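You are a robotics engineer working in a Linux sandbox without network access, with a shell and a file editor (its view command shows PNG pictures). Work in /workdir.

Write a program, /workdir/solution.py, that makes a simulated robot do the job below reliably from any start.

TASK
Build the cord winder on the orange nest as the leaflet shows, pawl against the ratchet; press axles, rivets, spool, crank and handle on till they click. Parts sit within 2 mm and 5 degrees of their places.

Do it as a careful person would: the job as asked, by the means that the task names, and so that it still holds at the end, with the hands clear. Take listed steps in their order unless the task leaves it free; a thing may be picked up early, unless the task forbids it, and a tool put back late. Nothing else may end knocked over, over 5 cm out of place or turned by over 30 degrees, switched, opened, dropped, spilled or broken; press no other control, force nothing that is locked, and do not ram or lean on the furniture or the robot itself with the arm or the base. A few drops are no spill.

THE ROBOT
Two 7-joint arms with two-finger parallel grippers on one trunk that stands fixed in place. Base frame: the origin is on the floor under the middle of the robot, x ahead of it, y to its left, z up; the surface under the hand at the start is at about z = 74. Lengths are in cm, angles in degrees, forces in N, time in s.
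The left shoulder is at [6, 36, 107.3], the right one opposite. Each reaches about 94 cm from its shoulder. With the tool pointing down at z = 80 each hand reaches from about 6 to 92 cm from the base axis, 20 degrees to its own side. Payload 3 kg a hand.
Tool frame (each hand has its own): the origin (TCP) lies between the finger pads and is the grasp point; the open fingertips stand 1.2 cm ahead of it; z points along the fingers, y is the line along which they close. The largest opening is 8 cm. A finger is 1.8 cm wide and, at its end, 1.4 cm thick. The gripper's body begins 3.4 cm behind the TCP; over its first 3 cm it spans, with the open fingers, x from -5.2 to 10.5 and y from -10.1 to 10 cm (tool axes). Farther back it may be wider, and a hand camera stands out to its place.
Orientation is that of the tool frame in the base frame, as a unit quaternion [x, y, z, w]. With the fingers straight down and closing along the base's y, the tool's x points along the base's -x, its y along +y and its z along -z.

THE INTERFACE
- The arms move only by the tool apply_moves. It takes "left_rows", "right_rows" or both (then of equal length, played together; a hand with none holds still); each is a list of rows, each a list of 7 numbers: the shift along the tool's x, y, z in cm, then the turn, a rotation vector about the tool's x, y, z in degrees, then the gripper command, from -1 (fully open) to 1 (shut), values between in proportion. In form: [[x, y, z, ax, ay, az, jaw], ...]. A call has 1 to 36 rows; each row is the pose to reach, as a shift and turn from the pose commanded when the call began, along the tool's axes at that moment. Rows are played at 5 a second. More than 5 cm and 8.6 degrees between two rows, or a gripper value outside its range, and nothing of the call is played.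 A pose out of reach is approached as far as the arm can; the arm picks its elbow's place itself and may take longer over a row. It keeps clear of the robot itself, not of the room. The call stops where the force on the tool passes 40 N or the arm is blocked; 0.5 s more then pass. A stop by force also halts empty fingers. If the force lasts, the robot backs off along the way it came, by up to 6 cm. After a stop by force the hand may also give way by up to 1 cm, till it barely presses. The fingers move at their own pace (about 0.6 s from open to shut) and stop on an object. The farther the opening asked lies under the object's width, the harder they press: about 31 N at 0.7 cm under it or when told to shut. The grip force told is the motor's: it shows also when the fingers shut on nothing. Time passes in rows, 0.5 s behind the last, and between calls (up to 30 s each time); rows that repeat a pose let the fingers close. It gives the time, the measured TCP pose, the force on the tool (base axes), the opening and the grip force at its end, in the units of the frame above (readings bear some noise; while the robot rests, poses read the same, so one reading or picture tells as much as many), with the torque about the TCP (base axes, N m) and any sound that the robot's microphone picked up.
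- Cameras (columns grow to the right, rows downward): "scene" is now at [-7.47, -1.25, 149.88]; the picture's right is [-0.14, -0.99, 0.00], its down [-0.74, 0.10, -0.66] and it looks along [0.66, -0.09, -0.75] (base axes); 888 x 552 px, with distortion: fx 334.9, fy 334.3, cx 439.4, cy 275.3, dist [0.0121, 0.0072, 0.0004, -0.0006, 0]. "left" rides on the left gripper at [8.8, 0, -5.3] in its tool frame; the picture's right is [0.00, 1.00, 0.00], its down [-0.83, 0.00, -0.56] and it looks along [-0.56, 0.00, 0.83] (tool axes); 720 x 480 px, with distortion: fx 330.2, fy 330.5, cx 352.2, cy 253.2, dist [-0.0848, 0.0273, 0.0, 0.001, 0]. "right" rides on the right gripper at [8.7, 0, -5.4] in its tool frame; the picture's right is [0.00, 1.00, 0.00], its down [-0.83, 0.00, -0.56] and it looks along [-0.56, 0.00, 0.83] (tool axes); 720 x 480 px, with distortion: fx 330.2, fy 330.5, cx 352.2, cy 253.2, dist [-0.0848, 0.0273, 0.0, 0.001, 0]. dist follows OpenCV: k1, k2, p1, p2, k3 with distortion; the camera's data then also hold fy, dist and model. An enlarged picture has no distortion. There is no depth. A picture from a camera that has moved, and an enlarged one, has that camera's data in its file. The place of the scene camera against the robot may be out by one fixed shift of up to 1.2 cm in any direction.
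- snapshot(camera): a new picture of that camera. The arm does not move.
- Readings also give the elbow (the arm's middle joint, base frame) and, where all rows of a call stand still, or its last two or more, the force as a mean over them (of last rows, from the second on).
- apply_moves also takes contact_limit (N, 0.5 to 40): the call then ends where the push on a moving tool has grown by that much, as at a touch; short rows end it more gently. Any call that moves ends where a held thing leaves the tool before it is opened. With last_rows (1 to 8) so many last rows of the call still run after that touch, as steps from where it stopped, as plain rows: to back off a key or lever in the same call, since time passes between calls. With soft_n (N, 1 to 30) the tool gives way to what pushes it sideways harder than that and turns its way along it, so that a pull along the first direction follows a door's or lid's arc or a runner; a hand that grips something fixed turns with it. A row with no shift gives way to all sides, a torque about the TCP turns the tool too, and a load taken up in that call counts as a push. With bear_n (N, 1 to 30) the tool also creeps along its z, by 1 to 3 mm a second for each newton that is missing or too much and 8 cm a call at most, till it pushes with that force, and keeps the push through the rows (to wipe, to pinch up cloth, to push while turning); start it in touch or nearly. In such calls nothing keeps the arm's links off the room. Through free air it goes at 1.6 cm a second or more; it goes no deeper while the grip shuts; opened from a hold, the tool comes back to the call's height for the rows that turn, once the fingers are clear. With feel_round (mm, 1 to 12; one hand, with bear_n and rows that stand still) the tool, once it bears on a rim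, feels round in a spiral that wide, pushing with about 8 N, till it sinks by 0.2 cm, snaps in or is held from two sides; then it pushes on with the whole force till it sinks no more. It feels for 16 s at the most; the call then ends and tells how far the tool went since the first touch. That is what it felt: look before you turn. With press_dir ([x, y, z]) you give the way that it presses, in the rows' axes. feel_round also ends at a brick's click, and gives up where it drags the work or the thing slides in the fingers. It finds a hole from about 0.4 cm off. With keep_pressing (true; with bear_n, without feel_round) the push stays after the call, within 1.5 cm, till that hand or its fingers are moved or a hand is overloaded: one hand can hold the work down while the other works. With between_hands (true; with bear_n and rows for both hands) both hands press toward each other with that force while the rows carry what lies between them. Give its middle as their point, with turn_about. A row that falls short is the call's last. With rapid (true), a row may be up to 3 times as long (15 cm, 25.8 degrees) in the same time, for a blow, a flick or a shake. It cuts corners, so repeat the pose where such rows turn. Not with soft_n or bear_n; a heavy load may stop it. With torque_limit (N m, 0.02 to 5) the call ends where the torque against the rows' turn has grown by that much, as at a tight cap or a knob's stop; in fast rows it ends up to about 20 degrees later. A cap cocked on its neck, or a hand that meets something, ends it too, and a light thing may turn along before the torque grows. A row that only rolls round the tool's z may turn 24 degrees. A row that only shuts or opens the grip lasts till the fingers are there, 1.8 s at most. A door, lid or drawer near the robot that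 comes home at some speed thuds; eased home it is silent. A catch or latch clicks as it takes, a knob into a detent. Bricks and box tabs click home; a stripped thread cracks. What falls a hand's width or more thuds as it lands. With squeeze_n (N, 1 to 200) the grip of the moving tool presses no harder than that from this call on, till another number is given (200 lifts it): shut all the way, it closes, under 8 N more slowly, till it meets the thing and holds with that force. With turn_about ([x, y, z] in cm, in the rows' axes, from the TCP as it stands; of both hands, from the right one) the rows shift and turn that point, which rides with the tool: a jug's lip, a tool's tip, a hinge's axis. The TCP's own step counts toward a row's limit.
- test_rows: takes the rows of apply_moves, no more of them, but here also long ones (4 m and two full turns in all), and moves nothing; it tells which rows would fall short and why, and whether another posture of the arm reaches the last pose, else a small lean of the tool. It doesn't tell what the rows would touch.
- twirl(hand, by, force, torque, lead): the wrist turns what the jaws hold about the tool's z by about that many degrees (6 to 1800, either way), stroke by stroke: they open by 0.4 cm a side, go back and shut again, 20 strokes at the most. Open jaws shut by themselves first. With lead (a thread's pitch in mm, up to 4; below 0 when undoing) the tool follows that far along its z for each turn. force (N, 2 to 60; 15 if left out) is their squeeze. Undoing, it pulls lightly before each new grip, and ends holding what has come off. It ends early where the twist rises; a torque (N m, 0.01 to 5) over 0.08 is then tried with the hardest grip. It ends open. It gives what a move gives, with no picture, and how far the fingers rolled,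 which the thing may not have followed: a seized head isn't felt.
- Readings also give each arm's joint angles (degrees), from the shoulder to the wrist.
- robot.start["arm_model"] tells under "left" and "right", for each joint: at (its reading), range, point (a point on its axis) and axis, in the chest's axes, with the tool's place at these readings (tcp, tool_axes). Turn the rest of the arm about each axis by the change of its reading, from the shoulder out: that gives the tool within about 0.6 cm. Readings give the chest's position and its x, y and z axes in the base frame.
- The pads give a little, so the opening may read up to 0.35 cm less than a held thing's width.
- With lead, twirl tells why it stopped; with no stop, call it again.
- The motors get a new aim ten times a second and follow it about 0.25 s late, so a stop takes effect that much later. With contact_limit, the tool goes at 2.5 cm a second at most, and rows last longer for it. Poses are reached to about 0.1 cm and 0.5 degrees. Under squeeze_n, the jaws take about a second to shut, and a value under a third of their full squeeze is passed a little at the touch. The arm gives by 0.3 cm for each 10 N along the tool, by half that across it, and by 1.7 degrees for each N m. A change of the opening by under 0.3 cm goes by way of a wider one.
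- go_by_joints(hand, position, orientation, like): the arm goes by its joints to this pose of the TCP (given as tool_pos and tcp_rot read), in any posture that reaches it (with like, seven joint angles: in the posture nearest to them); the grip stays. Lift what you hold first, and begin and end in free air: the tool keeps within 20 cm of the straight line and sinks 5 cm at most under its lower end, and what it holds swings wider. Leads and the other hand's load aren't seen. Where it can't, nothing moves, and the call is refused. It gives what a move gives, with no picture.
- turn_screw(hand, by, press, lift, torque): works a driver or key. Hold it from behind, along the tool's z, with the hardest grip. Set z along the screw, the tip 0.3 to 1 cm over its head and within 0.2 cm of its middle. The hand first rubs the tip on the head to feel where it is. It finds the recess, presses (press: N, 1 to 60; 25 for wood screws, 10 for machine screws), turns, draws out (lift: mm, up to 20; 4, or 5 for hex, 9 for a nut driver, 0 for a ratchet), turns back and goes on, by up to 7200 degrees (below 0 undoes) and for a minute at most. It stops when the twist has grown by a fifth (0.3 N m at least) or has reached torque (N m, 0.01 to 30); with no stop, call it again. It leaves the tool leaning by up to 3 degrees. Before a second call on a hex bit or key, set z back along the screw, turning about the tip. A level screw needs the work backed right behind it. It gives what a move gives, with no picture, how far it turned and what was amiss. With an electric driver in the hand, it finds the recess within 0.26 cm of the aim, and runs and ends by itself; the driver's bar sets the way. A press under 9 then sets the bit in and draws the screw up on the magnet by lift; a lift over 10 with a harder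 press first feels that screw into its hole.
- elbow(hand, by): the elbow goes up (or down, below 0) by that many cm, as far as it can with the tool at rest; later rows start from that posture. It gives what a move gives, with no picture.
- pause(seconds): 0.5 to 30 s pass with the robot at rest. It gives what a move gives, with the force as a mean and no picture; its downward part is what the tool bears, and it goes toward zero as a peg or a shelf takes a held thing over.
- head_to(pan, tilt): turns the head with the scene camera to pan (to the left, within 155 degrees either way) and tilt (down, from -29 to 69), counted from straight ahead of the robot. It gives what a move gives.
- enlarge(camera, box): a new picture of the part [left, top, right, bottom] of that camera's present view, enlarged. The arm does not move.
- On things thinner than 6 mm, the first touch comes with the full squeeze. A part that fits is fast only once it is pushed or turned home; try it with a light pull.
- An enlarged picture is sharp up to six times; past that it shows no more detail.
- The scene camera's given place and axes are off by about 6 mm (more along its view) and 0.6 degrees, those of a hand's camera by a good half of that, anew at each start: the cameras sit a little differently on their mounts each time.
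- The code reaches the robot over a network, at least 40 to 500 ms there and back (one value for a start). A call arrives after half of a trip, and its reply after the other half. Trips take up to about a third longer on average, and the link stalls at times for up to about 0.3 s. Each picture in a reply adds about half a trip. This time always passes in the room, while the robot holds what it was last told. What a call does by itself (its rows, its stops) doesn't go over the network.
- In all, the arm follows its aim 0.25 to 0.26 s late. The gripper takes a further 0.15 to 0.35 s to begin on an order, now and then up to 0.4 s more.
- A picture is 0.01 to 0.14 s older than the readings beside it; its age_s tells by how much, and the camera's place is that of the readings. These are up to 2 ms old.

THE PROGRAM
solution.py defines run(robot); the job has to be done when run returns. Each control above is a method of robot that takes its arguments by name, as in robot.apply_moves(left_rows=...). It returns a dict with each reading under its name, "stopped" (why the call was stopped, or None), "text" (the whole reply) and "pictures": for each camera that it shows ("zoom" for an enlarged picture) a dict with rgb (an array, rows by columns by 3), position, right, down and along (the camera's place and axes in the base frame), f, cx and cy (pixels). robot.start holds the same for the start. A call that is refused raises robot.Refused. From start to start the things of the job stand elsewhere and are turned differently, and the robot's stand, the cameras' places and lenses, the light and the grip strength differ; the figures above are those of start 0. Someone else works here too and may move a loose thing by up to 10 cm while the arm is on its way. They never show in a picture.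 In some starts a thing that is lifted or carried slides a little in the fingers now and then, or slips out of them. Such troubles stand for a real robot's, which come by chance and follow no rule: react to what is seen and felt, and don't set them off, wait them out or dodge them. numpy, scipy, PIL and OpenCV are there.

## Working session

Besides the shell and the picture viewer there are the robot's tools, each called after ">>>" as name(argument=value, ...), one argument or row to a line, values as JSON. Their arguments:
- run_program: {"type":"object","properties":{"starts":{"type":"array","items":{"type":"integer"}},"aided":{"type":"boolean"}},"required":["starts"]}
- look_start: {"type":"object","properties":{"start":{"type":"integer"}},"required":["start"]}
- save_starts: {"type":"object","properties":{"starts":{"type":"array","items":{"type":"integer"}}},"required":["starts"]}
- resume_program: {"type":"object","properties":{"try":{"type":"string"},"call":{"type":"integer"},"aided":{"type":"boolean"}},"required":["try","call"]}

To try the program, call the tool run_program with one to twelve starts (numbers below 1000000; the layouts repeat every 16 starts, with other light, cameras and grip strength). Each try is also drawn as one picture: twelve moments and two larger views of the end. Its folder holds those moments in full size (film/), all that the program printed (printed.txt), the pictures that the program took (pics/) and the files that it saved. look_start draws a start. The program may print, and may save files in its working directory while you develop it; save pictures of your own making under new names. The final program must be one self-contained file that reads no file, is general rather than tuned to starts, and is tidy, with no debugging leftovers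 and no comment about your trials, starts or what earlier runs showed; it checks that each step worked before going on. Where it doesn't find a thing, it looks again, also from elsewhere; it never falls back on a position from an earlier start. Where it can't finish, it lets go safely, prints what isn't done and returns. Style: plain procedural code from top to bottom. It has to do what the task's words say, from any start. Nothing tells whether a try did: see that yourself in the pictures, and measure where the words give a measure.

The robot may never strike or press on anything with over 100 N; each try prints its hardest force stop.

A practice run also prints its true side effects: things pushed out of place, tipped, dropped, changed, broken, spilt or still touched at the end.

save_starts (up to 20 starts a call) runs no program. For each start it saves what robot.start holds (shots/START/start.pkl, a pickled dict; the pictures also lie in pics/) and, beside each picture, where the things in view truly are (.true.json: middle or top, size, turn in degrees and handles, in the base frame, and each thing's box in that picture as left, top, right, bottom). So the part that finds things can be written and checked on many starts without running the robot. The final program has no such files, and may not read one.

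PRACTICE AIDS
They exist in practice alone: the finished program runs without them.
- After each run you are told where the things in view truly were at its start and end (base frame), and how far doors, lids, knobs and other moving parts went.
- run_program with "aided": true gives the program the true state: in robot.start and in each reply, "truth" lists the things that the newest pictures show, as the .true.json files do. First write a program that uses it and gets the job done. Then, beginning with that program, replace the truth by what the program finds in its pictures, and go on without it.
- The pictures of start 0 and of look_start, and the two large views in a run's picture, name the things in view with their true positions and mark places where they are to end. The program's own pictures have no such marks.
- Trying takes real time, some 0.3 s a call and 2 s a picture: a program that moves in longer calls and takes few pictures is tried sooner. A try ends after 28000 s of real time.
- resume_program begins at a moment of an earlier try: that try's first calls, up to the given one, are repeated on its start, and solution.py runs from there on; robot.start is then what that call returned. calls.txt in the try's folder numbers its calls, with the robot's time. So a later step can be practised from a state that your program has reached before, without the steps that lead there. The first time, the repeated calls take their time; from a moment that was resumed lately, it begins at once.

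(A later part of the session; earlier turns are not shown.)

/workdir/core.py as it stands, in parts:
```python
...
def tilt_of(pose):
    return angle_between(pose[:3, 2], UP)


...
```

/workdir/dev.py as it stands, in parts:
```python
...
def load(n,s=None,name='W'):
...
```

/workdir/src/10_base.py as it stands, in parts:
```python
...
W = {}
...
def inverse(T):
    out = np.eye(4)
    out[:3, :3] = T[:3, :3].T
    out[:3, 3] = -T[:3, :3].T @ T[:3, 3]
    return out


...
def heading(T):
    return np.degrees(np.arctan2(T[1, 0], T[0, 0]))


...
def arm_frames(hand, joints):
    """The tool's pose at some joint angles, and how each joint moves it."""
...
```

```bash
cd /workdir
cat src/50_grips.py
```

```text
# ---------------------------------------------------------------- ways to hold a part

# Where the pads can bear on each part: the place of an upright line, the width there, the line's ends, the yaws.
ANY = range(0, 360, 15)
LEANS = [*range(-180, 180, 15), *(side * lean for side in (-1, 1) for lean in (22, 38, 52, 69, 111, 128))]
SECTIONS = {
    "case": [((x, 0), 5.8, 0, 0.95, (0, 180)) for x in (-3, 0, 3)] + [(at, 1.0, 1.2, 3.3, ANY) for at in POSTS],
    "cover": [((x, 0), 5.8, 0, 2.7, (0, 180)) for x in (-6, -3, 0, 3, 6)],
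    "axle": [((0, 0), 0.6, 0.9, 3.25, ANY), ((0, 0), 1.1, 0.7, 0.85, ANY)],
    "rivet": [((0, 0), 1.28, 1.0, 1.75, ANY), ((0, 0), 0.44, 0.1, 1.0, ANY)],
    "blue": [((0, 0), 1.4, 0.6, 3.6, ANY), ((0, 0), 4.76, 0.15, 0.45, ANY)],
    "yellow": [((0, 0), 1.4, 1.3, 3.6, ANY), ((0, 0), 3.56, 0.15, 0.45, ANY)],
    "green": [((0, 0), 4.18, 0.75, 1.25, ANY), ((0, 0), 2.08, 0.05, 0.7, ANY)],
    "pawl": [((0, 0), 1.3, 0, 1.3, (*ANY, 23, 35.2, 203, 215.2))],
    "spacer": [((0, 0), 1.2, 0, 0.8, ANY)],
    "crank": [((0, 0), 2.16, 0, 1.6, (*ANY, 9, -9, 171, 189)), ((0, -1.25), 4.66, 1.1, 1.6, (0, 8, -8, 180, 188, 172)),
              (CRANK_PIN, 0.56, 1.9, 2.6, ANY)],
    "spool": [((0, 0), 4.4, 1.2, 2.4, ANY)],
    "handle": [((0, 0), 1.8, 0, 2.1, ANY)],
}
DEPTHS = (0.3, 0.75, 0.95)
ASIDES = (0, -0.3, 0.3, -0.55, 0.55)
TURN_STEP = {"blue": PITCH["blue"], "green": PITCH["green"], "yellow": 180, "case": 360,
             "cover": 360, "pawl": 360, "crank": 360}
TOPPLES_AT = {"axle": 0, "rivet": 0, "spacer": 40, "crank": 30, "pawl": 38, "handle": 20, "case": 20, "cover": 20}


def spins(angles):
    return np.array([spin(angle) for angle in angles])


def inside_pad(x, z):
    """How far points lie within the outline of a pad."""
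    return 0.45 - np.hypot(np.maximum(abs(x) - 0.45, 0), np.maximum(abs(z - 0.15) - 0.6, 0))


@lru_cache(2)
def grips_of(kind):
    """The ways to hold a part; "G" holds poses of the tool in the frame of the part, one for each yaw."""
    grips, depths = [], DEPTHS + (0.15, 0.45, 0.6, 0.85) * int(SIZE[kind] < 2.2)
    for at, width, low, high, yaws in SECTIONS[kind]:
        axis, round_it = np.outer(np.linspace(low, high, 20), UP), shift(*at, 0) @ spins(yaws)
        main = np.hypot(*at) < (4 if width > 5 else 1)
        for lean in LEANS if SIZE[kind] < 5 else range(-45, 46, 15):
            offsets = [(aside, 0.75) for aside in ASIDES] if lean % 180 == 0 else [(0, depth) for depth in depths]
            for aside, depth in offsets:
                for height in np.arange(low - 1.3, high + 1.3, 0.1 if lean % 90 == 0 or high - low < 1.5 else 0.2):
                    G = tool_frame([0, 0, height], 0, lean) @ shift(aside, 0, -depth)
                    x, _, z = apply(inverse(G), axis).T
                    length = np.clip(inside_pad(x, z) / 0.4, 0, 1).mean() * (high - low)
                    if length > min(0.17, 0.8 * (high - low)):
                        cost = 0.5 / min(length, 1.4) + 0.1 * np.hypot(*at)
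                        cost += 0.05 * abs(z.mean() - 0.3) + 0.2 * abs(x.mean())
                        cost = min(cost, 1.8 + cost / 9) + 1.2 * (length < min(0.25, 0.8 * (high - low)))
                        cost += 4 * abs(aside)
                        firm = main and length > 0.3 and depth in DEPTHS and lean % 15 == 0 and aside == 0
                        grips.append({"G": round_it @ G, "width": width, "firm": firm, "cost": cost})
    for yaw, roll, depth, aside in product((-90, 90), (84, 90, 96), (0.75, 0.85, 0.95), ASIDES) if kind in SLIM else ():
        G = shift(0, 0, HEIGHT[kind] / 2) @ turn([0, roll, 0]) @ tool_frame([0, aside, depth], yaw)
        grips.append({"G": spins(ANY) @ G, "width": HEIGHT[kind] + 0.04, "cost": 2 + depth + 4 * abs(aside),
                      "firm": False})
    return grips


def fits_hand(kind, grip):
    """For each yaw of a grip, whether only the pads touch the part."""
    if "fits" not in grip:
        frames = np.linalg.inv(grip["G"][:1] if kind in ROUND else grip["G"])
        x, y, z = apply(frames, SKIN[kind][::1 + len(SKIN[kind]) // 2500]).transpose(2, 0, 1)
        beyond = abs(y) - grip["width"] / 2
        pads = (inside_pad(x, np.maximum(z, 0)) > -0.13) & (beyond > 0.04 + 0.26 * (z < -1)) & (beyond < 3)
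        grip["fits"] = np.broadcast_to(~pads.any(1) & (z.min(1) > -3.1), len(grip["G"]))
    return grip["fits"]


def lean_cost(T):
    """The cost of tool poses for leaning; no hand comes in flatter than 50 degrees."""
    return np.where(T[..., 2, 2] < -0.64, (np.degrees(np.arccos(np.clip(-T[..., 2, 2], -1, 1))) / 40) ** 2, np.inf)


def arm_cost(hand, T):
    """The cost of tool poses for a long reach and for a wrist wound far round."""
    spare, roll = np.minimum(reach_left(hand, T), reach_left(hand, shift(0, 0, 5) @ T)), abs(bearings(hand, T)[1] + 45)
    possible = (spare > 0.8) & (roll < 152) & ((T[..., 1, 3] - W["nest"][1, 3]) * SIDE[hand] > -20)
    return np.where(possible, 0.8 / np.maximum(spare, 0.1) + 0.3 * (roll / 150) ** 4, np.inf)


def room_cost(T, openings, room):
    """The cost of a stack of tool poses for leaving the gripper little room."""
    cost = np.full(len(T), np.inf)
    own = np.vstack([side for opening in openings for side in fingers(FINGER_SKIN, opening)])
    body = headroom(apply(T, BODY_SKIN), room[0.8])
    left = np.flatnonzero(body > 0.22)
    left = left[headroom(apply(T[left] @ shift(0, 0, -1.5), own), room[0.1]) > 0.1]
    points = apply(T[left], own)
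    for margin, price in ((0.1, 1.5), (0.2, 0.6), (0.4, 0.15), (0.8, 0)):
        over = headroom(points, room[margin])
        cost[left] = np.where(over > 0.08, np.minimum(cost[left], price + np.maximum(0.2 - over, 0) * 3), cost[left])
    return cost + np.maximum(0.45 - body, 0) * 6


def workable(hand, T):
    """Whether an arm can take a tool pose and draw back from it."""
    return all(posture(hand, pose, 5) is not None for pose in (T, T @ shift(0, 0, -4), shift(0, 0, 6) @ T))


def cheapest(hand, poses, costs, bound=np.inf):
    """The cost and the pose of the cheapest of some tool poses that is workable."""
    for k in np.argsort(costs)[:8]:
        if costs[k] < bound and workable(hand, poses[k]):
            return costs[k], poses[k]
    return np.inf, None


def pick_costs(part, grip, room):
    """For each hand the cost of taking a part up at each yaw of a grip, and the openings on the way in."""
    T = part["pose"] @ grip["G"]
    arms = {hand: arm_cost(hand, T) + lean_cost(T) for hand in SIDE}
    cost, openings = np.full(len(T), np.inf), np.full(len(T), min(grip["width"] + 1.4, 8))
    left = np.flatnonzero((np.minimum(*arms.values()) < np.inf) & (abs(T[:, 2, 1]) < 0.6))
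    if len(left):
        cost[left] = room_cost(T[left], (grip["width"], openings[0]), room)
        left = left[cost[left] > 0.4]
        narrow = room_cost(T[left], (grip["width"], grip["width"] + 0.6), room) + 0.4
        openings[left[narrow < cost[left]]] = grip["width"] + 0.6
        cost[left] = np.minimum(cost[left], narrow)
    if cost.min() < np.inf:
        cost[~fits_hand(part["kind"], grip)] = np.inf
    for tried in part["tried"]:
        offset = inverse(shift(middle_of(part)) @ tried) @ T
        cost += 0.8 * ((np.linalg.norm(offset[:, :3, 3], axis=1) < 0.35) & (abs(offset[:, 1, 1]) > 0.94)
                       & (offset[:, 2, 2] > 0.98))
    return {hand: grip["cost"] + cost + arms[hand] for hand in SIDE}, openings


def seat_costs(T, width, room):
    """For each hand the cost of a stack of tool poses in which a part is to be seated."""
    cost = room_cost(T, (width, width + 0.7), room) + 1.5 * lean_cost(T)
    return {hand: cost + arm_cost(hand, T) for hand in SIDE}


def best_over_turns(kind, costs):
    """The costs for the yaws of a grip, where the part may be turned on its seat."""
    if kind == "yellow":
        return np.minimum(costs, np.roll(costs, len(costs) // 2))
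    return np.full(len(costs), costs.min()) if kind in ROUND else costs


def promising(part, room, further):
    """The grips of a part that leave room for the gripper's corners, in the order of the least that each can cost."""
    grips = grips_of(part["kind"])
    index = np.repeat(np.arange(len(grips)), [len(grip["G"]) for grip in grips])
    T = part["pose"] @ np.vstack([grip["G"] for grip in grips])
    halves = np.array([grip["width"] / 2 for grip in grips])[index]
    left = np.flatnonzero((T[:, 2, 2] < -0.64) & (abs(T[:, 2, 1]) < 0.6))
    tips = [(x, side * y, z, side) for x, z in PAD[:10] for y in (0, 1.7) for side in (-1, 1)]
    for *point, side in tips + [(*corner, 0) for corner in np.vstack(BODY[:4])]:
        points = T[left, :3] @ np.r_[point, 1] + T[left, :3, 1] * (side * halves[left, None])
        left = left[points[:, 2] > room[0.1 if side else 0.8][cells(points)] + 0.08]
    leans = np.full(len(grips), np.inf)
    np.minimum.at(leans, index[left], lean_cost(T[left]) + np.minimum(*(arm_cost(hand, T[left]) for hand in SIDE)))
    ranked = [(grip["cost"] + lean + further(grip), grip) for grip, lean in zip(grips, leans) if lean < np.inf]
    return sorted([entry for entry in ranked if entry[0] < np.inf], key=lambda entry: entry[0])


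def plan_direct(part, seat, room):
    """The best way to take a part straight to its seat, or None."""
    best = {"cost": 4.5}
    for least, grip in promising(part, room, lambda grip: 1.5 * lean_cost(grip["G"][0]) if grip["firm"] else np.inf):
        if least >= best["cost"]:
            break
        picks, openings = pick_costs(part, grip, room)
        if min(costs.min() for costs in picks.values()) < best["cost"]:
            for hand, costs in seat_costs(seat @ grip["G"], grip["width"], room).items():
                costs = picks[hand] + best_over_turns(part["kind"], costs)
                k = costs.argmin()
                if costs[k] < best["cost"] and workable(hand, part["pose"] @ grip["G"][k]):
                    best = dict(grip, cost=costs[k], hand=hand, G=grip["G"][k], opening=openings[k], direct=True)
    return best if "hand" in best else None


def free_spots(size, room):
    """The middles of three bare stretches of table that both hands reach, the best first."""
    bare = np.uint8(room[0.1][::3, ::3] < W["table"] + 0.05)
    space = cv2.distanceTransform(bare, cv2.DIST_L2, 3) * 0.3
    x, y = 20 + 0.3 * np.arange(bare.shape[0])[:, None], 0.3 * np.arange(bare.shape[1]) - 75
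    nest = W["nest"][:3, 3]
    away = np.hypot(x - nest[0] + 14, y - nest[1] / 2)
    worth = np.minimum(space - size, 4) - 0.06 * away - np.maximum(away - 14, 0) - 9 * (x - size < nest[0] - 30)
    spots = []
    for _ in range(3):
        row, column = np.unravel_index(worth.argmax(), worth.shape)
        spots.append([x[row, 0], y[column], W["table"]])
        worth[np.hypot(x - x[row], y - y[column]) < 5] = -np.inf
    return np.array(spots)


def from_above(kind, G):
    """A grip on the spacer, whose ends are alike, taken as coming from above."""
    return shift(0, 0, HEIGHT[kind]) @ turn([180, 0, 0]) @ G if kind == "spacer" and G[2, 2] > 0 else G


def release_pose(kind, G, width):
    """The cost and the tool pose over the table's origin for letting a part go so that it ends upright, if it can."""
    G = from_above(kind, G)
    tilts = np.arange(0, angle_between(G[:3, 2], -UP) + 4, 3.3)
    poses = np.tile(np.eye(4), (len(tilts), 1, 1))
    axis = unit(np.cross(G[:3, 2], -UP) + 1e-9 * G[:3, 1])
    poses[:, :3, :3] = Rotation.from_rotvec(np.outer(tilts, axis), degrees=True).as_matrix()
    lowest, tips, body = (apply(poses, points)[..., 2].min(1) for points in (
        np.vstack(SHAPE[kind]), apply(G, np.vstack(fingers(np.vstack(FINGER), width + 1))), apply(G, np.vstack(BODY))))
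    fall = np.maximum(lowest - np.minimum(tips - 0.12, body - 0.5), 0)
    upright = (tilts <= TOPPLES_AT.get(kind, 10)) & (fall < (0.01 if kind in ("axle", "rivet") else 0.4))
    costs = lean_cost(poses @ G) + np.minimum(tilts, 45) / 40 + 4 * fall + 12 * ~upright
    k = costs.argmin()
    return costs[k], shift(-apply(poses[k], MIDDLE[kind]) * [1, 1, 0] + (fall - lowest)[k] * UP) @ poses[k] @ G


def release_costs(part, G, width, room, spots):
    """The tool poses for letting a part go at some spots, and their costs for each hand."""
    kind = part["kind"]
    cost, T = release_pose(kind, G, width)
    T = np.vstack([shift(spot) @ spins(ANY) @ T for spot in spots])
    poses, topples = T @ inverse(G), cost > 12
    under = cells(apply(poses, SKIN[kind][::9]))
    cost = cost + np.repeat(0.4 * np.arange(3) + (np.linalg.norm((spots - middle_of(part))[:, :2], axis=1) < 2.5),
                            len(ANY))
    cost += 0.6 * (room[0.8][under].max(1) > W["table"] + 0.1)
    if topples:
        beyond = room[1.5][cells(apply(poses, np.outer(np.arange(3, 12), UP)))]
        cost += 2 * (beyond > W["table"] + 0.3).mean(1) + 0.2 * np.cos(np.radians([*ANY] * 3) + 2.4 * part["lifts"])
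    elif kind not in ROUND:
        cost += (np.array([wrap(heading(pose) - heading(W["nest"])) for pose in poses]) / 110) ** 2
    cost = np.where(room[0.4][under].max(1) < W["table"] + 0.1, cost + room_cost(T, (width + 1,), room), np.inf)
    return T, {hand: cost + arm_cost(hand, T) for hand in SIDE}


def plan_shifting(part, room, bound):
    """The best way to take a part up and to set it down in a free place, or None."""
    kind, best = part["kind"], {"cost": bound}
    spots = free_spots(SIZE[kind], room)
    for least, grip in promising(part, room, lambda grip: 0):
        if least >= best["cost"]:
            break
        if "release" not in grip:
            grip["release"] = min(release_pose(kind, G, grip["width"])[0]
                                  for G in grip["G"][::24 if kind in ROUND else 6])
        if least + grip["release"] < best["cost"]:
            picks, openings = pick_costs(part, grip, room)
            for hand, costs in picks.items():
                k = costs.argmin()
                if costs[k] + grip["release"] < best["cost"]:
                    poses, releases = release_costs(part, grip["G"][k], grip["width"], room, spots)
                    cost = costs[k] + cheapest(hand, poses, releases[hand], best["cost"] - costs[k])[0]
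                    if cost < best["cost"] and workable(hand, part["pose"] @ grip["G"][k]):
                        best = dict(grip, cost=cost, hand=hand, G=grip["G"][k], opening=openings[k])
    return best if "hand" in best else None


# ---------------------------------------------------------------- from one hand to the other

@cache
def side_view_of_gripper():
    """A map of the distance from the gripper in the tool's x-z plane, in cells of 0.5 mm, and its outline."""
    solid = np.zeros((1200, 1200), np.uint8)
    for piece, margin in zip(FINGER + BODY, [0, 0, 0.1] + [0.2] * len(BODY)):
        grown = piece + margin * np.sign(piece - piece.mean(0))
        cv2.fillConvexPoly(solid, cv2.convexHull(np.int32(np.round(grown[:, [0, 2]] * 20 + 600))), 1)
    edge = (cv2.findContours(solid, cv2.RETR_LIST, cv2.CHAIN_APPROX_NONE)[0][0][:, 0] - 600) / 20
    edge = np.vstack([edge[edge[:, 1] > -1][::3], edge[edge[:, 1] <= -1][::14]])
    return cv2.distanceTransform(1 - solid, cv2.DIST_L2, 5) / 20, np.insert(edge, 1, 0, axis=1)


def taking_grips(kind, seat, room):
    """For each hand, the grips in which it could use a part that it is given: costs, tool poses and widths."""
    rows = {hand: [] for hand in SIDE}
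    for grip in grips_of(kind):
        if grip["firm"] and grip["G"][0, 2, 2] < -0.85 and grip["cost"] < 1.6 and fits_hand(kind, grip).any():
            standing = release_pose(kind, grip["G"][0], grip["width"])[0] + 2.5
            for hand, costs in seat_costs(seat @ grip["G"], grip["width"], room).items():
                costs = grip["cost"] + np.minimum(best_over_turns(kind, costs), standing)
                rows[hand] += [(cost, G, grip["width"])
                               for cost, G, fits in zip(costs, grip["G"], fits_hand(kind, grip)) if fits]
    return {hand: [np.array(column) for column in zip(*rows[hand])] for hand in SIDE}


def second_grip(G, takers, side_view):
    """The cost, tool pose and width of the best grip that leaves room for a gripper at G, with parallel fingers."""
    (costs, poses, widths), (distance, edge) = takers, side_view
    left = np.flatnonzero(abs(poses[:, :3, 1] @ G[:3, 1]) > 0.988)
    gaps = np.full(len(left), np.inf)
    for own, other in ((0, 0), (0, 3), (3, 0)):
        points = apply(shift(0, 0, own) @ inverse(G) @ poses[left] @ shift(0, 0, -other), edge)
        index = np.clip(np.int32(points * 20 + 600.5), 0, 1199)
        gaps = np.minimum(gaps, distance[index[..., 2], index[..., 0]].min(1))
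    costs = np.where(gaps > 0.2, costs[left] + 0.3 / np.clip(gaps, 0.1, 0.8), np.inf)
    return (costs.min(), poses[left[costs.argmin()]], widths[left[costs.argmin()]]) if len(left) else (np.inf, G, 0)


def plan_handover(part, seat, room):
    """The best way to take a part up so that the other hand can take it over, or None."""
    takers, side_view, best = taking_grips(part["kind"], seat, room), side_view_of_gripper(), {"cost": 10}
    floor = min(takers[hand][0].min() for hand in SIDE) + 0.37
    for least, grip in promising(part, room, lambda grip: floor):
        if least >= best["cost"]:
            break
        picks, openings = pick_costs(part, grip, room)
        for hand, costs in picks.items():
            k = costs.argmin()
            if costs[k] + floor < best["cost"]:
                cost = costs[k] + second_grip(grip["G"][k], takers[OTHER[hand]], side_view)[0]
                if cost < best["cost"] and workable(hand, part["pose"] @ grip["G"][k]):
                    best = dict(grip, cost=cost, hand=hand, G=grip["G"][k], opening=openings[k])
    return best if "hand" in best else None


def meeting_pose(hand, own, other, spot):
    """The pose of a part in which two hands can hold it in the given grips, each from its own side."""
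    apart, best = swing(other[:3, 2] - own[:3, 2], [0, SIDE[hand], 0]), (np.inf, None)
    for angle in range(0, 360, 15):
        pose = turn([0, angle, 0]) @ apart
        tools = np.array([pose @ own, pose @ other])
        if tools[:, 2, 2].max() < 0.2 and tools[:, 0, 2].min() > -0.2:
            lowest = apply(tools, gripper_skin(4))[..., 2].min()
            pose = shift(max(spot[0], 48), np.clip(spot[1], -8, 8), spot[2] + max(8 - lowest, 12)) @ pose
            joints = [posture(name, pose @ G @ shift(0, 0, -back), 14)
                      for name, G in ((hand, own), (OTHER[hand], other))
                      for back in (0, 7)]
            if all(entry is not None for entry in joints):
                strain = sum(((entry[4] / 90) ** 2 + ((entry[6] + 45) / 120) ** 2) for entry in joints)
                best = min(best, (strain + pose[2, 3] / 5, pose), key=lambda entry: entry[0])
    if best[1] is None:
        raise Trouble("the hands cannot meet")
    return best[1]
```

```bash
cd /workdir && cp -r src src_bak13 && for s in 96 101 104 106 110 111; do echo "== $s"; grep -h "SITS blue\|SITS green\|SITS yellow\|SITS crank\|SITS handle" runs/031_start$s/log.txt | sed 's/.*SITS//' | awk '{print $1, $0}' | sed 's/agree.*yaw/ yaw/' | cut -c1-90; done; grep -n "crank" runs/028_start42/log.txt | tail -8 | cut -c1-200; tail -n 3 runs/031_start96/calls.txt
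```

```text
== 96
blue  blue [-0.02 -0.02 -0.03] -0.1  yaw -91.0/-31.0
yellow  yellow [ 0.02  0.02 -0.01] -0.6  yaw -91.8/-91.0
green  green [0.04 0.05 0.01] 0.0  yaw -90.6/-174.0
crank  crank [ 0.07 -0.01 -0.01] 9.7 agree 0.91 crisp 0.93 
handle  handle [ 0.04 -0.   -0.01] 6.4 agree 0.86 crisp 0.95 
== 101
blue  blue [ 0.   -0.08 -0.04] 0.1  yaw -90.2/174.0
yellow  yellow [-0.03  0.01 -0.04] 0.4  yaw -89.9/90.0
green  green [0.1  0.03 0.23] -1.5  yaw -91.1/74.0
green  green [-0.03 -0.05 -0.01] -0.3  yaw -89.9/76.0
crank  crank [ 0.14  0.01 -0.02] 1.1 agree 0.93 crisp 0.96 
handle  handle [ 0.11 -0.04 -0.03] 1.4 agree 0.83 crisp 0.96 
== 104
blue  blue [ 0.04  0.01 -0.03] 0.1  yaw -89.7/-54.0
yellow  yellow [ 0.02 -0.09 -0.03] 0.4  yaw -89.6/91.0
green  green [ 0.08 -0.   -0.02] -0.1  yaw -89.7/63.0
crank  crank [ 0.02 -0.   -0.01] -0.2 agree 0.92 crisp 0.95 
handle  handle [-0.02 -0.06 -0.05] 3.3 agree 0.82 crisp 0.97 
== 106
blue  blue [ 0.02  0.03 -0.05] 0.2  yaw -90.0/114.0
yellow  yellow [ 0.01 -0.07 -0.02] -0.4  yaw -90.8/-90.0
green  green [-0.    0.04 -0.04] 0.6  yaw -89.4/-103.0
crank  crank [ 0.02  0.01 -0.04] 0.1 agree 0.93 crisp 0.96 
handle  handle [ 0.05 -0.03 -0.09] -1.0 agree 0.83 crisp 0.93 
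== 110
blue  blue [-0.01 -0.04 -0.04] 0.1  yaw -89.3/139.0
yellow  yellow [ 0.03 -0.   -0.02] 0.1  yaw -89.2/91.0
green  green [ 0.05  0.1  -0.02] -0.3  yaw -89.6/132.0
crank  crank [ 0.09 -0.08  0.01] 0.3 agree 0.93 crisp 0.96 
handle  handle [ 0.01 -0.06 -0.02] 1.0 agree 0.82 crisp 0.97 
== 111
blue  blue [-0.06 -0.02 -0.03] 0.0  yaw -90.2/-174.0
yellow  yellow [-0.05  0.04 -0.04] 0.6  yaw -89.5/91.0
crank  crank [-0.02  0.09 -0.03] 1.4 agree 0.93 crisp 0.96 
handle  handle [ 0.03  0.01 -0.04] 0.8 agree 0.83 crisp 0.96 
1565:[1701  2395 v216] seating crank 1.57
1592:[1759  2428 v216] LOWER crank -0.16 False
1593:[1759  2428 v216] MOUNTED crank -0.16 False
1600:[1773  2450 v219] merits crank [(0, 0.54), (0, 0.46), (6, 0.75), (81, 0.58), (105, 0.6), (163, 0.65), (1, 0.84)]
1601:[1774  2450 v219] merits crank [(0, 0.45), (1, 0.39), (1, 0.81), (81, 0.5), (106, 0.52), (164, 0.59), (2, 0.82)]
1602:[1774  2450 v219] LOCATE crank 0.78 [64.12  5.94 79.1 ] 2 
1603:[1774  2450 v219] PUSH DOWN crank
1620:[1795  2482 v222] SITS crank [-0.01 -0.03 -0.02] 7.1 agree 0.93 crisp 0.95 
1542 2459.7 s enlarge
1543 2461.8 s pause
1544 2466.6 s go_by_joints
```

```bash
cd /workdir && for f in runs/02[89]_start*/log.txt runs/03[01]_start*/log.txt; do echo "$(dirname $f | cut -c6-) $(grep 'PICK crank' $f | tail -1 | sed 's/.*PICK crank//') | $(grep 'IN HAND crank' $f | tail -1 | sed 's/.*moved(tool)//') | $(awk '/seating crank/{p=1} p&&/ sink /{l=$0} p&&/LOWER crank/{print l; exit}' $f | sed 's/.*sink//') | $(grep 'SITS crank' $f | tail -1 | sed 's/.*\] //;s/agree.*//')"; done | cut -c1-200
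```

```text
028_start38  right cost 1.17 w 2.16 lean 0 tip [0.   0.   0.25] |  [ 0.067 -0.011 -0.008] [ 0.   0.  -0.4]  |  -0.03 [-0.  0.] [-1.01 -0.81  4.62] snap | 0.4 
028_start42  left cost 1.21 w 2.16 lean 0 tip [0.   0.   0.25] |  [ 0.137 -0.005 -0.1  ] [-0.   0.  -1.9]  |  1.05 [ 0.03 -0.02] [-0.75  0.34  5.91]  | 7.1 
028_start43  right cost 1.2 w 2.16 lean 0 tip [0.   0.   0.25] |  [0.089 0.064 0.2  ] [-0.   0.   7.5]  |  1.03 [0.08 0.07] [-0.87 -0.66  5.19]  | 0.6 
028_start44  right cost 1.54 w 2.16 lean 0 tip [-0.   -0.    0.55] |  [-0.061 -0.008  0.003] [-0.  -0.   0.6]  |  -0.03 [-0.08  0.01] [-1.65 -1.3   5.13] snap | -0.1 
028_start49  left cost 1.55 w 2.16 lean 25 tip [-0.   -0.    0.15] |  [ 0.046  0.014 -0.067] [-0.   0.   1.1]  |  1.03 [ 0.09 -0.04] [-0.81  1.44  7.45]  | -0.0 
028_start61  right cost 1.26 w 2.16 lean 0 tip [0.   0.   0.25] |  [ 0.026 -0.022 -0.048] [-0.   0.  -0.6]  |  0.01 [ 0.01 -0.03] [-2.33 -0.86  4.73] snap | -0.3 
029_start65  left cost 1.43 w 2.16 lean 10 tip [-0.   -0.12  0.27] |  [ 0.114  0.005 -0.061] [-0.7  3.7  1.2]  |  0.01 [-0.   -0.07] [-0.96  0.9   7.25] snap | 0.5 
029_start66  right cost 1.28 w 2.16 lean 0 tip [-0.   -0.    0.25] |  [-0.031  0.005 -0.031] [-0.  -0.  -1.3]  |  -0.02 [0.03 0.04] [-1.03 -1.13  3.96] snap | -0.1 
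029_start67  right cost 1.18 w 2.16 lean 0 tip [0.   0.   0.25] |  [ 0.076  0.035 -0.069] [-0.   0.   0.6]  |  -0.03 [ 0.03 -0.06] [-0.76  0.85  2.32] snap | -0.4 
029_start71  right cost 1.23 w 2.16 lean 0 tip [0.   0.   0.25] |  [ 0.126 -0.038 -0.07 ] [-1.   1.2 -0.2]  |  -0.03 [-0.01  0.05] [-2.27  0.09  5.18] snap | -0.4 
029_start73  right cost 1.17 w 2.16 lean 0 tip [0.   0.   0.25] |  [ 0.15  -0.04  -0.017] [ 0.   1.  -1.1]  |  0.01 [-0.07  0.  ] [-0.25  0.04  2.58] snap | -1.0 
029_start77  right cost 1.26 w 2.16 lean 0 tip [0.   0.   0.25] |  [ 0.063 -0.047 -0.052] [-0.   0.  -0.6]  |  -0.02 [0.07 0.04] [-1.51 -0.54  5.62] snap | 0.8 
030_start103  right cost 1.23 w 2.16 lean 0 tip [0.   0.   0.25] |  [ 0.123 -0.008 -0.104] [ 0.   0.  -0.1]  |  -0.07 [0.01 0.03] [-0.68 -0.88  5.16] snap | -0.1 
030_start105  right cost 1.17 w 2.16 lean 0 tip [0.   0.   0.25] |  [ 0.082 -0.021 -0.04 ] [-3.1  1.   1.9]  |  -0.06 [0.03 0.11] [-0.94  1.06  4.29] snap | 1.0 
030_start84  right cost 1.26 w 2.16 lean 0 tip [0.   0.   0.25] |  [ 0.096 -0.039 -0.053] [ 0. -0. -2.]  |  -0.04 [-0.04 -0.03] [-0.02 -0.65  4.11] snap | -0.2 
030_start87  right cost 1.23 w 2.16 lean 0 tip [0.   0.   0.25] |  [ 0.096  0.014 -0.027] [ 0.  -0.   1.1]  |  -0.06 [-0.  0.] [-1.94 -0.75  5.  ] snap | -0.0 
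030_start89  right cost 1.17 w 2.16 lean 0 tip [0.   0.   0.25] |  [ 0.079  0.005 -0.097] [ 1.2  1.9 -0.1]  |  -0.05 [-0.03 -0.04] [-0.18 -0.93  3.17] snap | -1.6 
030_start90  |  |  | 
031_start101  left cost 1.2 w 2.16 lean 0 tip [0.   0.   0.25] |  [ 0.061 -0.017 -0.048] [-1.1  1.   1.2]  |  -0.06 [-0.01 -0.06] [-0.6   1.39  4.64] snap | 1.1 
031_start104  right cost 1.19 w 2.16 lean 0 tip [0.   0.   0.25] |  [ 0.082 -0.025 -0.025] [-0.   0.  -0.7]  |  -0.01 [-0.05 -0.01] [-0.82  0.33  2.41] snap | -0.2 
031_start106  left cost 1.21 w 2.16 lean 0 tip [0.   0.   0.25] |  [ 0.055  0.023 -0.026] [-0.   0.   2.1]  |  -0.04 [0.02 0.01] [-1.07  0.95  4.84] snap | 0.1 
031_start110  right cost 1.81 w 2.16 lean 17 tip [-0.   -0.06  0.46] |  [-0.    -0.032 -0.024] [-0.1 -0.  -0.2]  |  0.02 [-0.05  0.  ] [ 0.05 -0.09  2.13] snap | 0.3 
031_start111  right cost 1.19 w 2.16 lean 0 tip [0.   0.   0.25] |  [ 0.087 -0.052 -0.07 ] [-4.   1.3  2.2]  |  -0.00 [0.1  0.12] [-1.49  0.49  5.57] snap | 1.4 
031_start96  left cost 1.46 w 2.16 lean 10 tip [-0.   -0.12  0.27] |  [ 0.133  0.048 -0.113] [-1.6  4.1 -0.1]  |  0.05 [-0.16  0.02] [-1.86  0.78  3.68] snap | 9.7 
```

```bash
cd /workdir && cat > e.py <<'EOF'
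from dev import *
w,i,a,b,pose=pickle.load(open('runs/031_start96/o212_seat_crank.pkl','rb')); W.update(w)
part=W['parts'][i]
T=arm_frames('left',np.array([30.5,36.5,1.5,99.5,8.5,52.5,25.5]))[0]
print(T)
print('crank by FK+grip',heading(inverse(W['case'])@T@inverse(part['grip'])),tilt_of(T@inverse(part['grip'])))
print('pose at release',heading(inverse(W['case'])@part['pose']),tilt_of(part['pose']), (inverse(W['case'])@part['pose'])[:3,3])
print(part['grip'])
print('seen',heading(inverse(W['case'])@pose))
EOF
timeout 100 python3 e.py; sed -n 1497,1512p runs/031_start96/log.txt | cut -c1-170; grep -c "slipped" runs/031_start96/log.txt; grep "IN HAND" runs/031_start96/log.txt | sed 's/.*IN HAND//;s/TRUTH.*//'
```

```text
[[-0.982  0.006 -0.19  59.21 ]
 [ 0.014  0.999 -0.039  0.778]
 [ 0.189 -0.04  -0.981 84.25 ]
 [ 0.     0.     0.     1.   ]]
crank by FK+grip 0.270325715654712 0.6936228826831187
pose at release 0.09951537259103427 0.021784325344424153 [-4.423 -0.215  3.899]
[[-0.002 -1.     0.029  0.011]
 [-0.982 -0.003 -0.187  0.186]
 [ 0.187 -0.029 -0.982  1.38 ]
 [ 0.     0.     0.     1.   ]]
seen 9.718554277003376
[1701  2220 v209] seating crank 0.79
[1704  2220 v209] travel right [43.98, -38.02, 104.01] miss [-0.02 -0.02  0.01] [ -3 -27   0 151   0  56  -2] w 8.0  
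[1705  2225 v209] play left 1 {} [45.18, -2.25, 83.62] miss [ 0.28  0.29 -0.05] F [0.8, 0.0, -0.3] w 2.12  
[1707  2226 v209] travel left [59.28, 0.96, 83.96] miss [-0.03 -0.01  0.03] [30 36  1 99  8 52 25] w 2.12  
[1707  2229 v209] play left 1 {'contact_limit': 4.0} [59.3, 0.95, 83.22] miss [ 0.01 -0.01 -0.01] F [-0.1, 0.2, -0.1] w 2.1  
[1708  2230 v209] play left 1 {'contact_limit': 4.0} [59.39, 0.97, 82.58] miss [ 0.09 -0.    0.07] F [0.0, -0.4, -0.4] w 2.1  
[1709  2231 v209] play left 1 {'contact_limit': 4.0} [59.32, 0.92, 81.87] miss [ 0.04 -0.06  0.11] F [-1.0, 0.8, -0.1] w 2.1  
[1709  2232 v209] play left 1 {'contact_limit': 4.0} [59.32, 0.95, 81.85] miss [ 0.05 -0.05  0.13] F [0.8, -0.4, -0.1] w 2.1  
[1710  2233 v209] play left 1 {'contact_limit': 4.0} [59.32, 0.96, 81.74] miss [ 0.05 -0.05  0.05] F [-0.6, 0.4, 0.8] w 2.1  
[1710  2234 v209]    sink 1.31 [ 0.01 -0.01] [-0.6  0.4  0.8] 
[1711  2234 v209] play left 3 {} [59.23, 0.96, 81.57] miss [-0.04 -0.05  0.08] F [-0.7, 0.5, -0.9] w 2.1  
[1711  2235 v209]    sink 1.14 [-0.08 -0.01] [-0.17  0.05 -0.49] 
[1713  2235 v209] play left 3 {} [59.22, 0.96, 81.27] miss [-0.05 -0.05 -0.02] F [0.0, 0.3, 0.5] w 2.1  
[1713  2236 v209]    sink 0.84 [-0.09 -0.01] [-0.31  0.35  0.07] 
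[1717  2236 v209] play left 3 {} [59.23, 1.06, 81.07] miss [-0.04  0.05 -0.02] F [0.0, -0.5, 0.0] w 2.1  
[1717  2238 v209]    sink 0.64 [-0.08  0.09] [-0.75 -0.39  0.06] 
0
 blue score 0.73 moved(tool) [ 0.042  0.    -0.007] [0.  0.  0.2] 
 spacer score 0.84 moved(tool) [ 0.044  0.    -0.055] [0. 0. 0.] 
 case score 0.94 moved(tool) [ 0.008 -0.004  0.031] [ 0.  -0.   0.3] 
 case score 0.96 moved(tool) [-0.014  0.047 -0.003] [-0.  -0.3  0.1] 
 axle score 0.85 moved(tool) [ 0.042  0.    -0.029] [0. 0. 0.] 
 axle score 0.83 moved(tool) [ 0.029 -0.    -0.002] [0. 0. 0.] 
 axle score 0.78 moved(tool) [-0.002 -0.    -0.044] [0. 0. 0.] 
 axle score 0.89 moved(tool) [ 0.009  0.    -0.021] [0. 0. 0.] 
 blue score 0.74 moved(tool) [ 0.038  0.    -0.018] [ 0. -0. -0.] 
 yellow score 0.83 moved(tool) [0.035 0.029 0.   ] [-1.  -1.1  0.5] 
 pawl score 0.92 moved(tool) [0.056 0.052 0.017] [ 0.   0.  -0.2] 
 green score 0.76 moved(tool) [ 0.056  0.    -0.068] [-0.  -0.   0.2] 
 spacer score 0.83 moved(tool) [ 0.092  0.    -0.064] [0. 0. 0.] 
 spacer score 0.9 moved(tool) [ 0.069 -0.    -0.062] [0. 0. 0.] 
 cover score 0.95 moved(tool) [0.079 0.005 0.089] [-0.   0.   0.1] 
 rivet score 0.94 moved(tool) [ 0.012  0.    -0.051] [0. 0. 0.] 
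 rivet score 0.95 moved(tool) [ 0.026 -0.    -0.012] [0. 0. 0.] 
 rivet score 0.93 moved(tool) [ 0.044 -0.    -0.023] [0. 0. 0.] 
 rivet score 0.95 moved(tool) [-0.027  0.    -0.028] [0. 0. 0.] 
 rivet score 0.95 moved(tool) [-0.03  -0.    -0.036] [0. 0. 0.] 
 crank score 0.95 moved(tool) [ 0.051 -0.012 -0.023] [-0.2  0.   0.1] 
 crank score 0.96 moved(tool) [ 0.133  0.048 -0.113] [-1.6  4.1 -0.1] 
 spool score 0.95 moved(tool) [ 0.063 -0.     0.075] [0. 0. 0.] 
 handle score 0.95 moved(tool) [ 0.05  0.   -0.09] [0. 0. 0.] 
```

```bash
cd /workdir && cat src/30_see.py; sed -n 1,75p src/37_inspect.py
```

```text
# ---------------------------------------------------------------- telling parts from the bench

UNKNOWN, TABLE, TRAY, TRAY_SIDE, ORANGE, BUILT = range(6)


def ramp(value, middle, width):
    return np.clip((value - middle) / width, -1, 1)


def paint(image, view, pieces, frame, value, grow=0):
    """Fills the outlines of convex pieces in an image."""
    into_camera = inverse(view["T"]) @ frame
    for piece in pieces:
        local = apply(into_camera, piece)
        if local[:, 2].max() > 0.5:
            pixels = local[:, :2] / np.maximum(local[:, 2:], 0.5) * view["f"] + view["centre"]
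            hull = cv2.convexHull(np.round(np.clip(pixels, -3e4, 3e4) * 16).astype(np.int32))
            cv2.fillConvexPoly(image, hull, value, shift=4)
            if grow:
                cv2.polylines(image, [hull], True, value, 2 * grow + 1, shift=4)
    return image


def patch(view, point, radius, size):
    """A picture turned toward a point and cut down to its surroundings."""
    T = view["T"].copy()
    T[:3, :3] = swing(T[:3, 2], point - T[:3, 3])[:3, :3] @ T[:3, :3]
    cell = 2 * radius / size
    out = dict(view, T=T, f=np.linalg.norm(point - T[:3, 3]) / cell, centre=np.full(2, (size - 1) / 2), cell=cell)
    pixels = project(view, T[:3, 3] + rays(out, np.stack(np.meshgrid(np.arange(size), np.arange(size)), -1)))
    scale = out["f"] / view["f"]
    rgb = view["rgb"] if scale > 0.6 else cv2.GaussianBlur(view["rgb"], (0, 0), 0.4 / scale)
    out.update(rgb=sample(rgb, pixels), seen=in_picture(view, pixels), grain=max(1.0, scale))
    if "change" in view:
        out["change"] = sample(view["change"], pixels)
    return out


def backdrop(view, colour=None, but=None):
    """What each pixel would show without the parts sought, which are hidden, and which show parts of a colour."""
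    nest, shape = W["nest"], view["rgb"].shape[:2]
    grow = int(round(view.get("grain", 1) + 0.03 / view.get("cell", 0.1)))
    labels = np.zeros(shape, np.uint8)
    front = -27
    paint(labels, view, [block((x, x + 10.6), (y, y + (34 - front) / 6), [-PLATE])
                         for x in np.arange(-53, 50, 10.5) for y in np.linspace(front, 34, 7)[:-1]], nest, TABLE)
    paint(labels, view, W.get("leaflet", []) + [block((-70, -44), (22, 40), (-PLATE, 0))], nest, UNKNOWN, grow)
    plates = [(NEST, ORANGE, ORANGE)] + [(tray, TRAY_SIDE, TRAY) for tray in TRAYS]
    for plate, side, top in sorted(plates, key=lambda p: -np.linalg.norm(apply(nest, p[0].mean(0)) - view["T"][:3, 3])):
        paint(labels, view, [plate], nest, TRAY_SIDE if top == TRAY else UNKNOWN, grow)
        inset = plate - np.sign(plate - plate.mean(0)) * np.array([1, 1, 0]) * (0.12 + grow * view.get("cell", 0.1))
        paint(labels, view, [inset[inset[:, 2] == 0] if top == TRAY else inset], nest, top)
    paint(labels, view, PINS + MARKS, nest, UNKNOWN, grow)
    hidden = np.uint8(~view["seen"]) if "seen" in view else np.zeros(shape, np.uint8)
    paint(hidden, view, OTHER_KIT + W.get("leaflet", []), nest, 1, grow)
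    for (frame, opening), body in zip(view["hands"], ([], BODY)):
        paint(hidden, view, fingers(FINGER[0], opening), frame, 1, grow - 1)
        roots = [side for piece in FINGER[1:] for side in fingers(piece, opening)]
        paint(hidden, view, roots + body, frame, 1, grow + 2)
    alike = np.zeros(shape, np.uint8)
    for part in sorted(W["parts"], key=lambda part: "seat" in part):
        if part is not but and part["pose"] is not None:
            pieces = TOOTHED.get(part["kind"], SHAPE[part["kind"]])
            paint(labels, view, pieces, part["pose"], BUILT if "seat" in part else UNKNOWN, grow + 1)
            if COLOUR[part["kind"]] == colour:
                paint(alike, view, pieces, part["pose"], 1, grow + 1)
    return labels, hidden > 0, alike > 0


def local_mean(values, weights, view, radius):
    """The weighted mean of the values within about that many cm of each pixel."""
    step = max(1, int(radius / view.get("cell", 0.1) / 4))
    small = [cv2.resize(np.float32(a), None, fx=1 / step, fy=1 / step, interpolation=cv2.INTER_AREA)
             for a in (values * weights, weights)]
    top, bottom = (cv2.GaussianBlur(a, (0, 0), 4) + 0.01 * a.mean() for a in small)
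    return cv2.resize(top / (bottom + 1e-9), values.shape[::-1])


def likeness(view, colour, but=None):
    """Adds to a picture how much each pixel speaks for a part of a colour (1) or against it (-1)."""
    labels, hidden, alike = backdrop(view, colour, but)
    white = np.float32(W["camera"][view["camera"]]["white"])
    red, green, blue = cv2.split(cv2.GaussianBlur(view["rgb"], (0, 0), 0.6) * white)
    bright = np.maximum(np.maximum(red, green), blue)
    norm = bright + 10
    teal, warm, lemon = ((green + blue) / 2 - red) / norm, (red - green) / norm, (green - blue) / norm
    maps = {"blue": np.minimum(ramp(0.45 * np.minimum(warm, 0) - lemon, 0.13, 0.05), ramp(bright, 35, 15)),
            "green": np.minimum(ramp(lemon, 0.12, 0.06), ramp(-warm, 0.14, 0.06)),
            "yellow": np.minimum(ramp(lemon - 0.45 * np.maximum(warm, 0), 0.16, 0.08), ramp(warm, -0.1, 0.05)),
            "red": np.minimum(ramp(warm, 0.27, 0.1), ramp(0.2 * warm - lemon, 0.0, 0.04))}
    coloured = np.max(list(maps.values()), 0)
    bare = (labels == TABLE) & ~hidden & (coloured < 0) & (teal > 0.06)
    usual = local_mean(teal, bare, view, 2.5)
    usual = local_mean(teal, bare & (teal > 0.8 * usual), view, 2.0) + 1e-3
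    grey = (labels == TRAY) & ~hidden & (coloured < 0)
    shade = local_mean(bright, grey, view, 2.5)
    shade = bright / (local_mean(bright, grey & (abs(bright - shade) < 0.25 * shade), view, 2.0) + 1)
    dark = ramp(-bright / (local_mean(bright, bare, view, 2.0) + 1), -0.4, 0.12)
    plain = np.select([labels == TABLE, labels == TRAY, labels == ORANGE],
                      [np.maximum(ramp(-teal / usual, -0.55, 0.25), dark),
                       np.maximum(ramp(-shade, -0.67, 0.2), ramp(shade, 1.3, 0.1)),
                       ramp(-warm, -0.16, 0.08)], np.minimum(ramp(-np.maximum(teal, warm), -0.2, 0.1), 0))
    ray = rays(view, np.stack(np.meshgrid(*map(np.arange, labels.shape[::-1])), -1))
    slant = np.hypot(ray[..., 0], ray[..., 1]) / abs(ray[..., 2])
    maps["plain"] = np.where((coloured > 0) | ((labels == TRAY) & (slant < 0.25) & (plain < 0)), 0, plain)
    maps["steel"] = np.where(bare, np.maximum(maps["plain"], 0.6 * ramp(-teal / usual, -0.8, 0.12)), maps["plain"])
    maps["spool"] = np.maximum(maps["red"],
                               np.where(labels == TRAY, np.maximum(ramp(shade, 1.15, 0.2), -0.2), maps["plain"]))
    maps["yellow"] = np.where(labels == ORANGE, np.maximum(maps["yellow"], ramp(lemon, 0.26, 0.08) * 0.5),
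                              maps["yellow"])
    wide = local_mean(teal, bare & (teal > 0.95 * local_mean(teal, bare, view, 6)), view, 5) + 1e-3
    maps["clear"] = np.where((labels == TABLE) & (coloured < 0) & (slant > 0.4), ramp(-teal / wide, -0.76, 0.15), 0)
    like, change = maps[colour], view.get("change", 0) * (labels == BUILT)
    if colour in ("blue", "green", "yellow", "red"):
        like = np.where(alike, np.minimum(like, change), like)
    elif "change" in view:
        like = np.where(labels == BUILT, change, like)
    view.update(like=np.float32(like * ~hidden), free=np.float32(~hidden),
                open=~hidden & (labels != TRAY) & (labels != ORANGE))


def mark_change(view, before):
    """Adds to a picture how much each pixel differs from an earlier picture taken at the same place."""
    height, width = view["rgb"].shape[:2]
    pixels = np.stack(np.meshgrid(np.arange(width), np.arange(height)), -1)
    earlier = sample(before["rgb"], project(before, on_plane(view, pixels, W["nest"][2, 3] + 2)))
    now, then = (np.log(cv2.GaussianBlur(np.float32(rgb), (0, 0), 0.8) + 20) for rgb in (view["rgb"], earlier))
    then += np.median((now - then)[::4, ::4], (0, 1))
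    near = np.ones((5, 5), np.uint8)
    gaps = now - np.clip(now, cv2.erode(then, near), cv2.dilate(then, near))
    view["change"] = np.float32(ramp(abs(gaps).max(-1), 0.22, 0.12))


def set_white(views):
    """Takes the trays as grey for each hand's camera."""
    for hand in SIDE:
        greys = np.vstack([view["rgb"][(backdrop(view)[0] == TRAY) & (view["rgb"].max(-1) < 250)][::20]
                           for view in views if view["camera"] == hand])
        grey = np.median(greys / (greys.mean(1, keepdims=True) + 1), 0)
        W["camera"][hand]["white"] = grey.mean() / grey


def find_leaflet(views):
    """The leaflet as a sloping board, in the frame of the nest."""
    frame, votes, counts = W["nest"] @ shift(0, 25, -PLATE), 0, 0
    for view in views:
        rgb, seen, points = top_view(view, frame, (36, 8), 0.2)
        red, green, blue = cv2.split(rgb * np.float32(W["camera"][view["camera"]]["white"]))
        seen &= project(view, apply(frame, points))[..., 1] < 330
        votes, counts = votes + seen * ((green + blue) / 2 - red < 0.1 * (blue + 10)), counts + seen
    evidence = np.where(counts > 0, np.where(votes > 0.9 * counts, 1.0, -1.0), 0)
    x, y = points[0, :, 0], points[:, 0, 1]
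    best = (-1e9,)
    for slope in np.arange(-0.2, 0.201, 0.01):
        for foot in np.arange(-5, 4, 0.1):
            behind = y[:, None] - foot - slope * x
            paper, table = (behind > 0) & (behind < 2), (behind < 0) & (behind > -1)
            sums = np.convolve((evidence * paper - evidence * table).sum(0), np.ones(210), "valid")
            best = max(best, (sums.max(), slope, foot, x[sums.argmax()] + 21))
    _, slope, foot, middle = best
    board = shift(middle, 25 + foot + slope * middle, -PLATE) @ spin(np.degrees(np.arctan(slope)))
    leaning = board @ turn([-LEAFLET_LEAN, 0, 0])
    W["board"] = W["nest"] @ leaning
    W["leaflet"] = [apply(leaning, block((x, x + 11), (-0.2, 1), (0, 9))) for x in (-22, -11, 0, 11)] \
        + [apply(board, block((x, x + 11), (-0.6, 12), [0])) for x in (-22, -11, 0, 11)]


# ---------------------------------------------------------------- close looks

def sight_lines(point, radius, eye):
    """Points on the lines from round a point toward a camera."""
    across = unit(np.cross(eye - point, UP + 0.01)) * radius
    return np.array([point + across * side + unit(eye - point) * length
                     for side in (-1, 0, 1) for length in np.arange(radius + 0.3, 9, 0.3)])


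def plan_views(hand, point, size, room, floor=7):
    """Three tool poses from which a hand's camera sees a point well, from different sides."""
    offers = []
    for yaw in range(-165, 180, 15):
        for pitch, over, price in ((0, 6, 0), (14, -6, 0.025), (-12, 8, 0.125)):
            for distance in (16 + size, 19 + size, 23 + size):
                T = viewpoint(point, distance, yaw, pitch, over)
                points = apply(T, gripper_skin(8))
                if points[:, 2].min() > W["table"] + floor and headroom(points, room[1.5]) > 2:
                    eye = (T @ LENS)[:3, 3]
                    lines = sight_lines(point, 0.5 * min(size, 2), eye)
                    blocked = (room[0.1][cells(lines)] > lines[:, 2]).reshape(3, -1).any(1).mean()
                    if reach_left(hand, T) > 1.5:
                        offers.append((T, eye - point, 0.8 * blocked + price + distance / 40))
                    break
    chosen, sides = [], []
    while offers and len(chosen) < 3:
        worth = [min([angle_between(side, other) for other in sides] + [65]) / 65 - cost for _, side, cost in offers]
        T, side, _ = offers.pop(int(np.argmax(worth)))
        if posture(hand, T) is not None:
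            chosen.append(T)
            sides.append(side)
    chosen.sort(key=lambda T: posture(hand, T)[6])
    rolls = [abs(posture(hand, T)[6] - joints_of(hand)[6]) for T in chosen]
    return chosen[::-1] if chosen and rolls[-1] < rolls[0] else chosen


def nearer_hand(point):
    return min(SIDE, key=lambda hand: np.linalg.norm(point - W["shoulder"][hand]))


def take_views(hand, stations, point, radius):
    """Enlarged pictures of the surroundings of a point from some tool poses."""
    if len(stations) < 2:
        raise Trouble("a place cannot be seen from near")
    park(OTHER[hand], go)
    room, views = relief(), []
    for T in stations:
        go(hand, T, room)
        set_jaws(hand, 8.0)
        wait()
        views.append(shoot(hand, point, radius))
    return views


def close_views(part):
    """Pictures of a loose part from three sides."""
    point, size = middle_of(part), SIZE[part["kind"]]
    hand = nearer_hand(point)
    return take_views(hand, plan_views(hand, point, size, relief(part)), point, size + 1.8)


def nest_views():
    """Pictures of the nest, always from the same places, that show what has changed since the last finished step."""
    point = apply(W["nest"], [0, 0, 2.5])
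    hand = nearer_hand(point)
    if "stations" not in W:
        W["stations"] = plan_views(hand, point, 6, relief(), 12)
    views = take_views(hand, W["stations"], point, 10)
    for view, before in zip(views, W.get("before", [])):
        mark_change(view, before)
    return views
```

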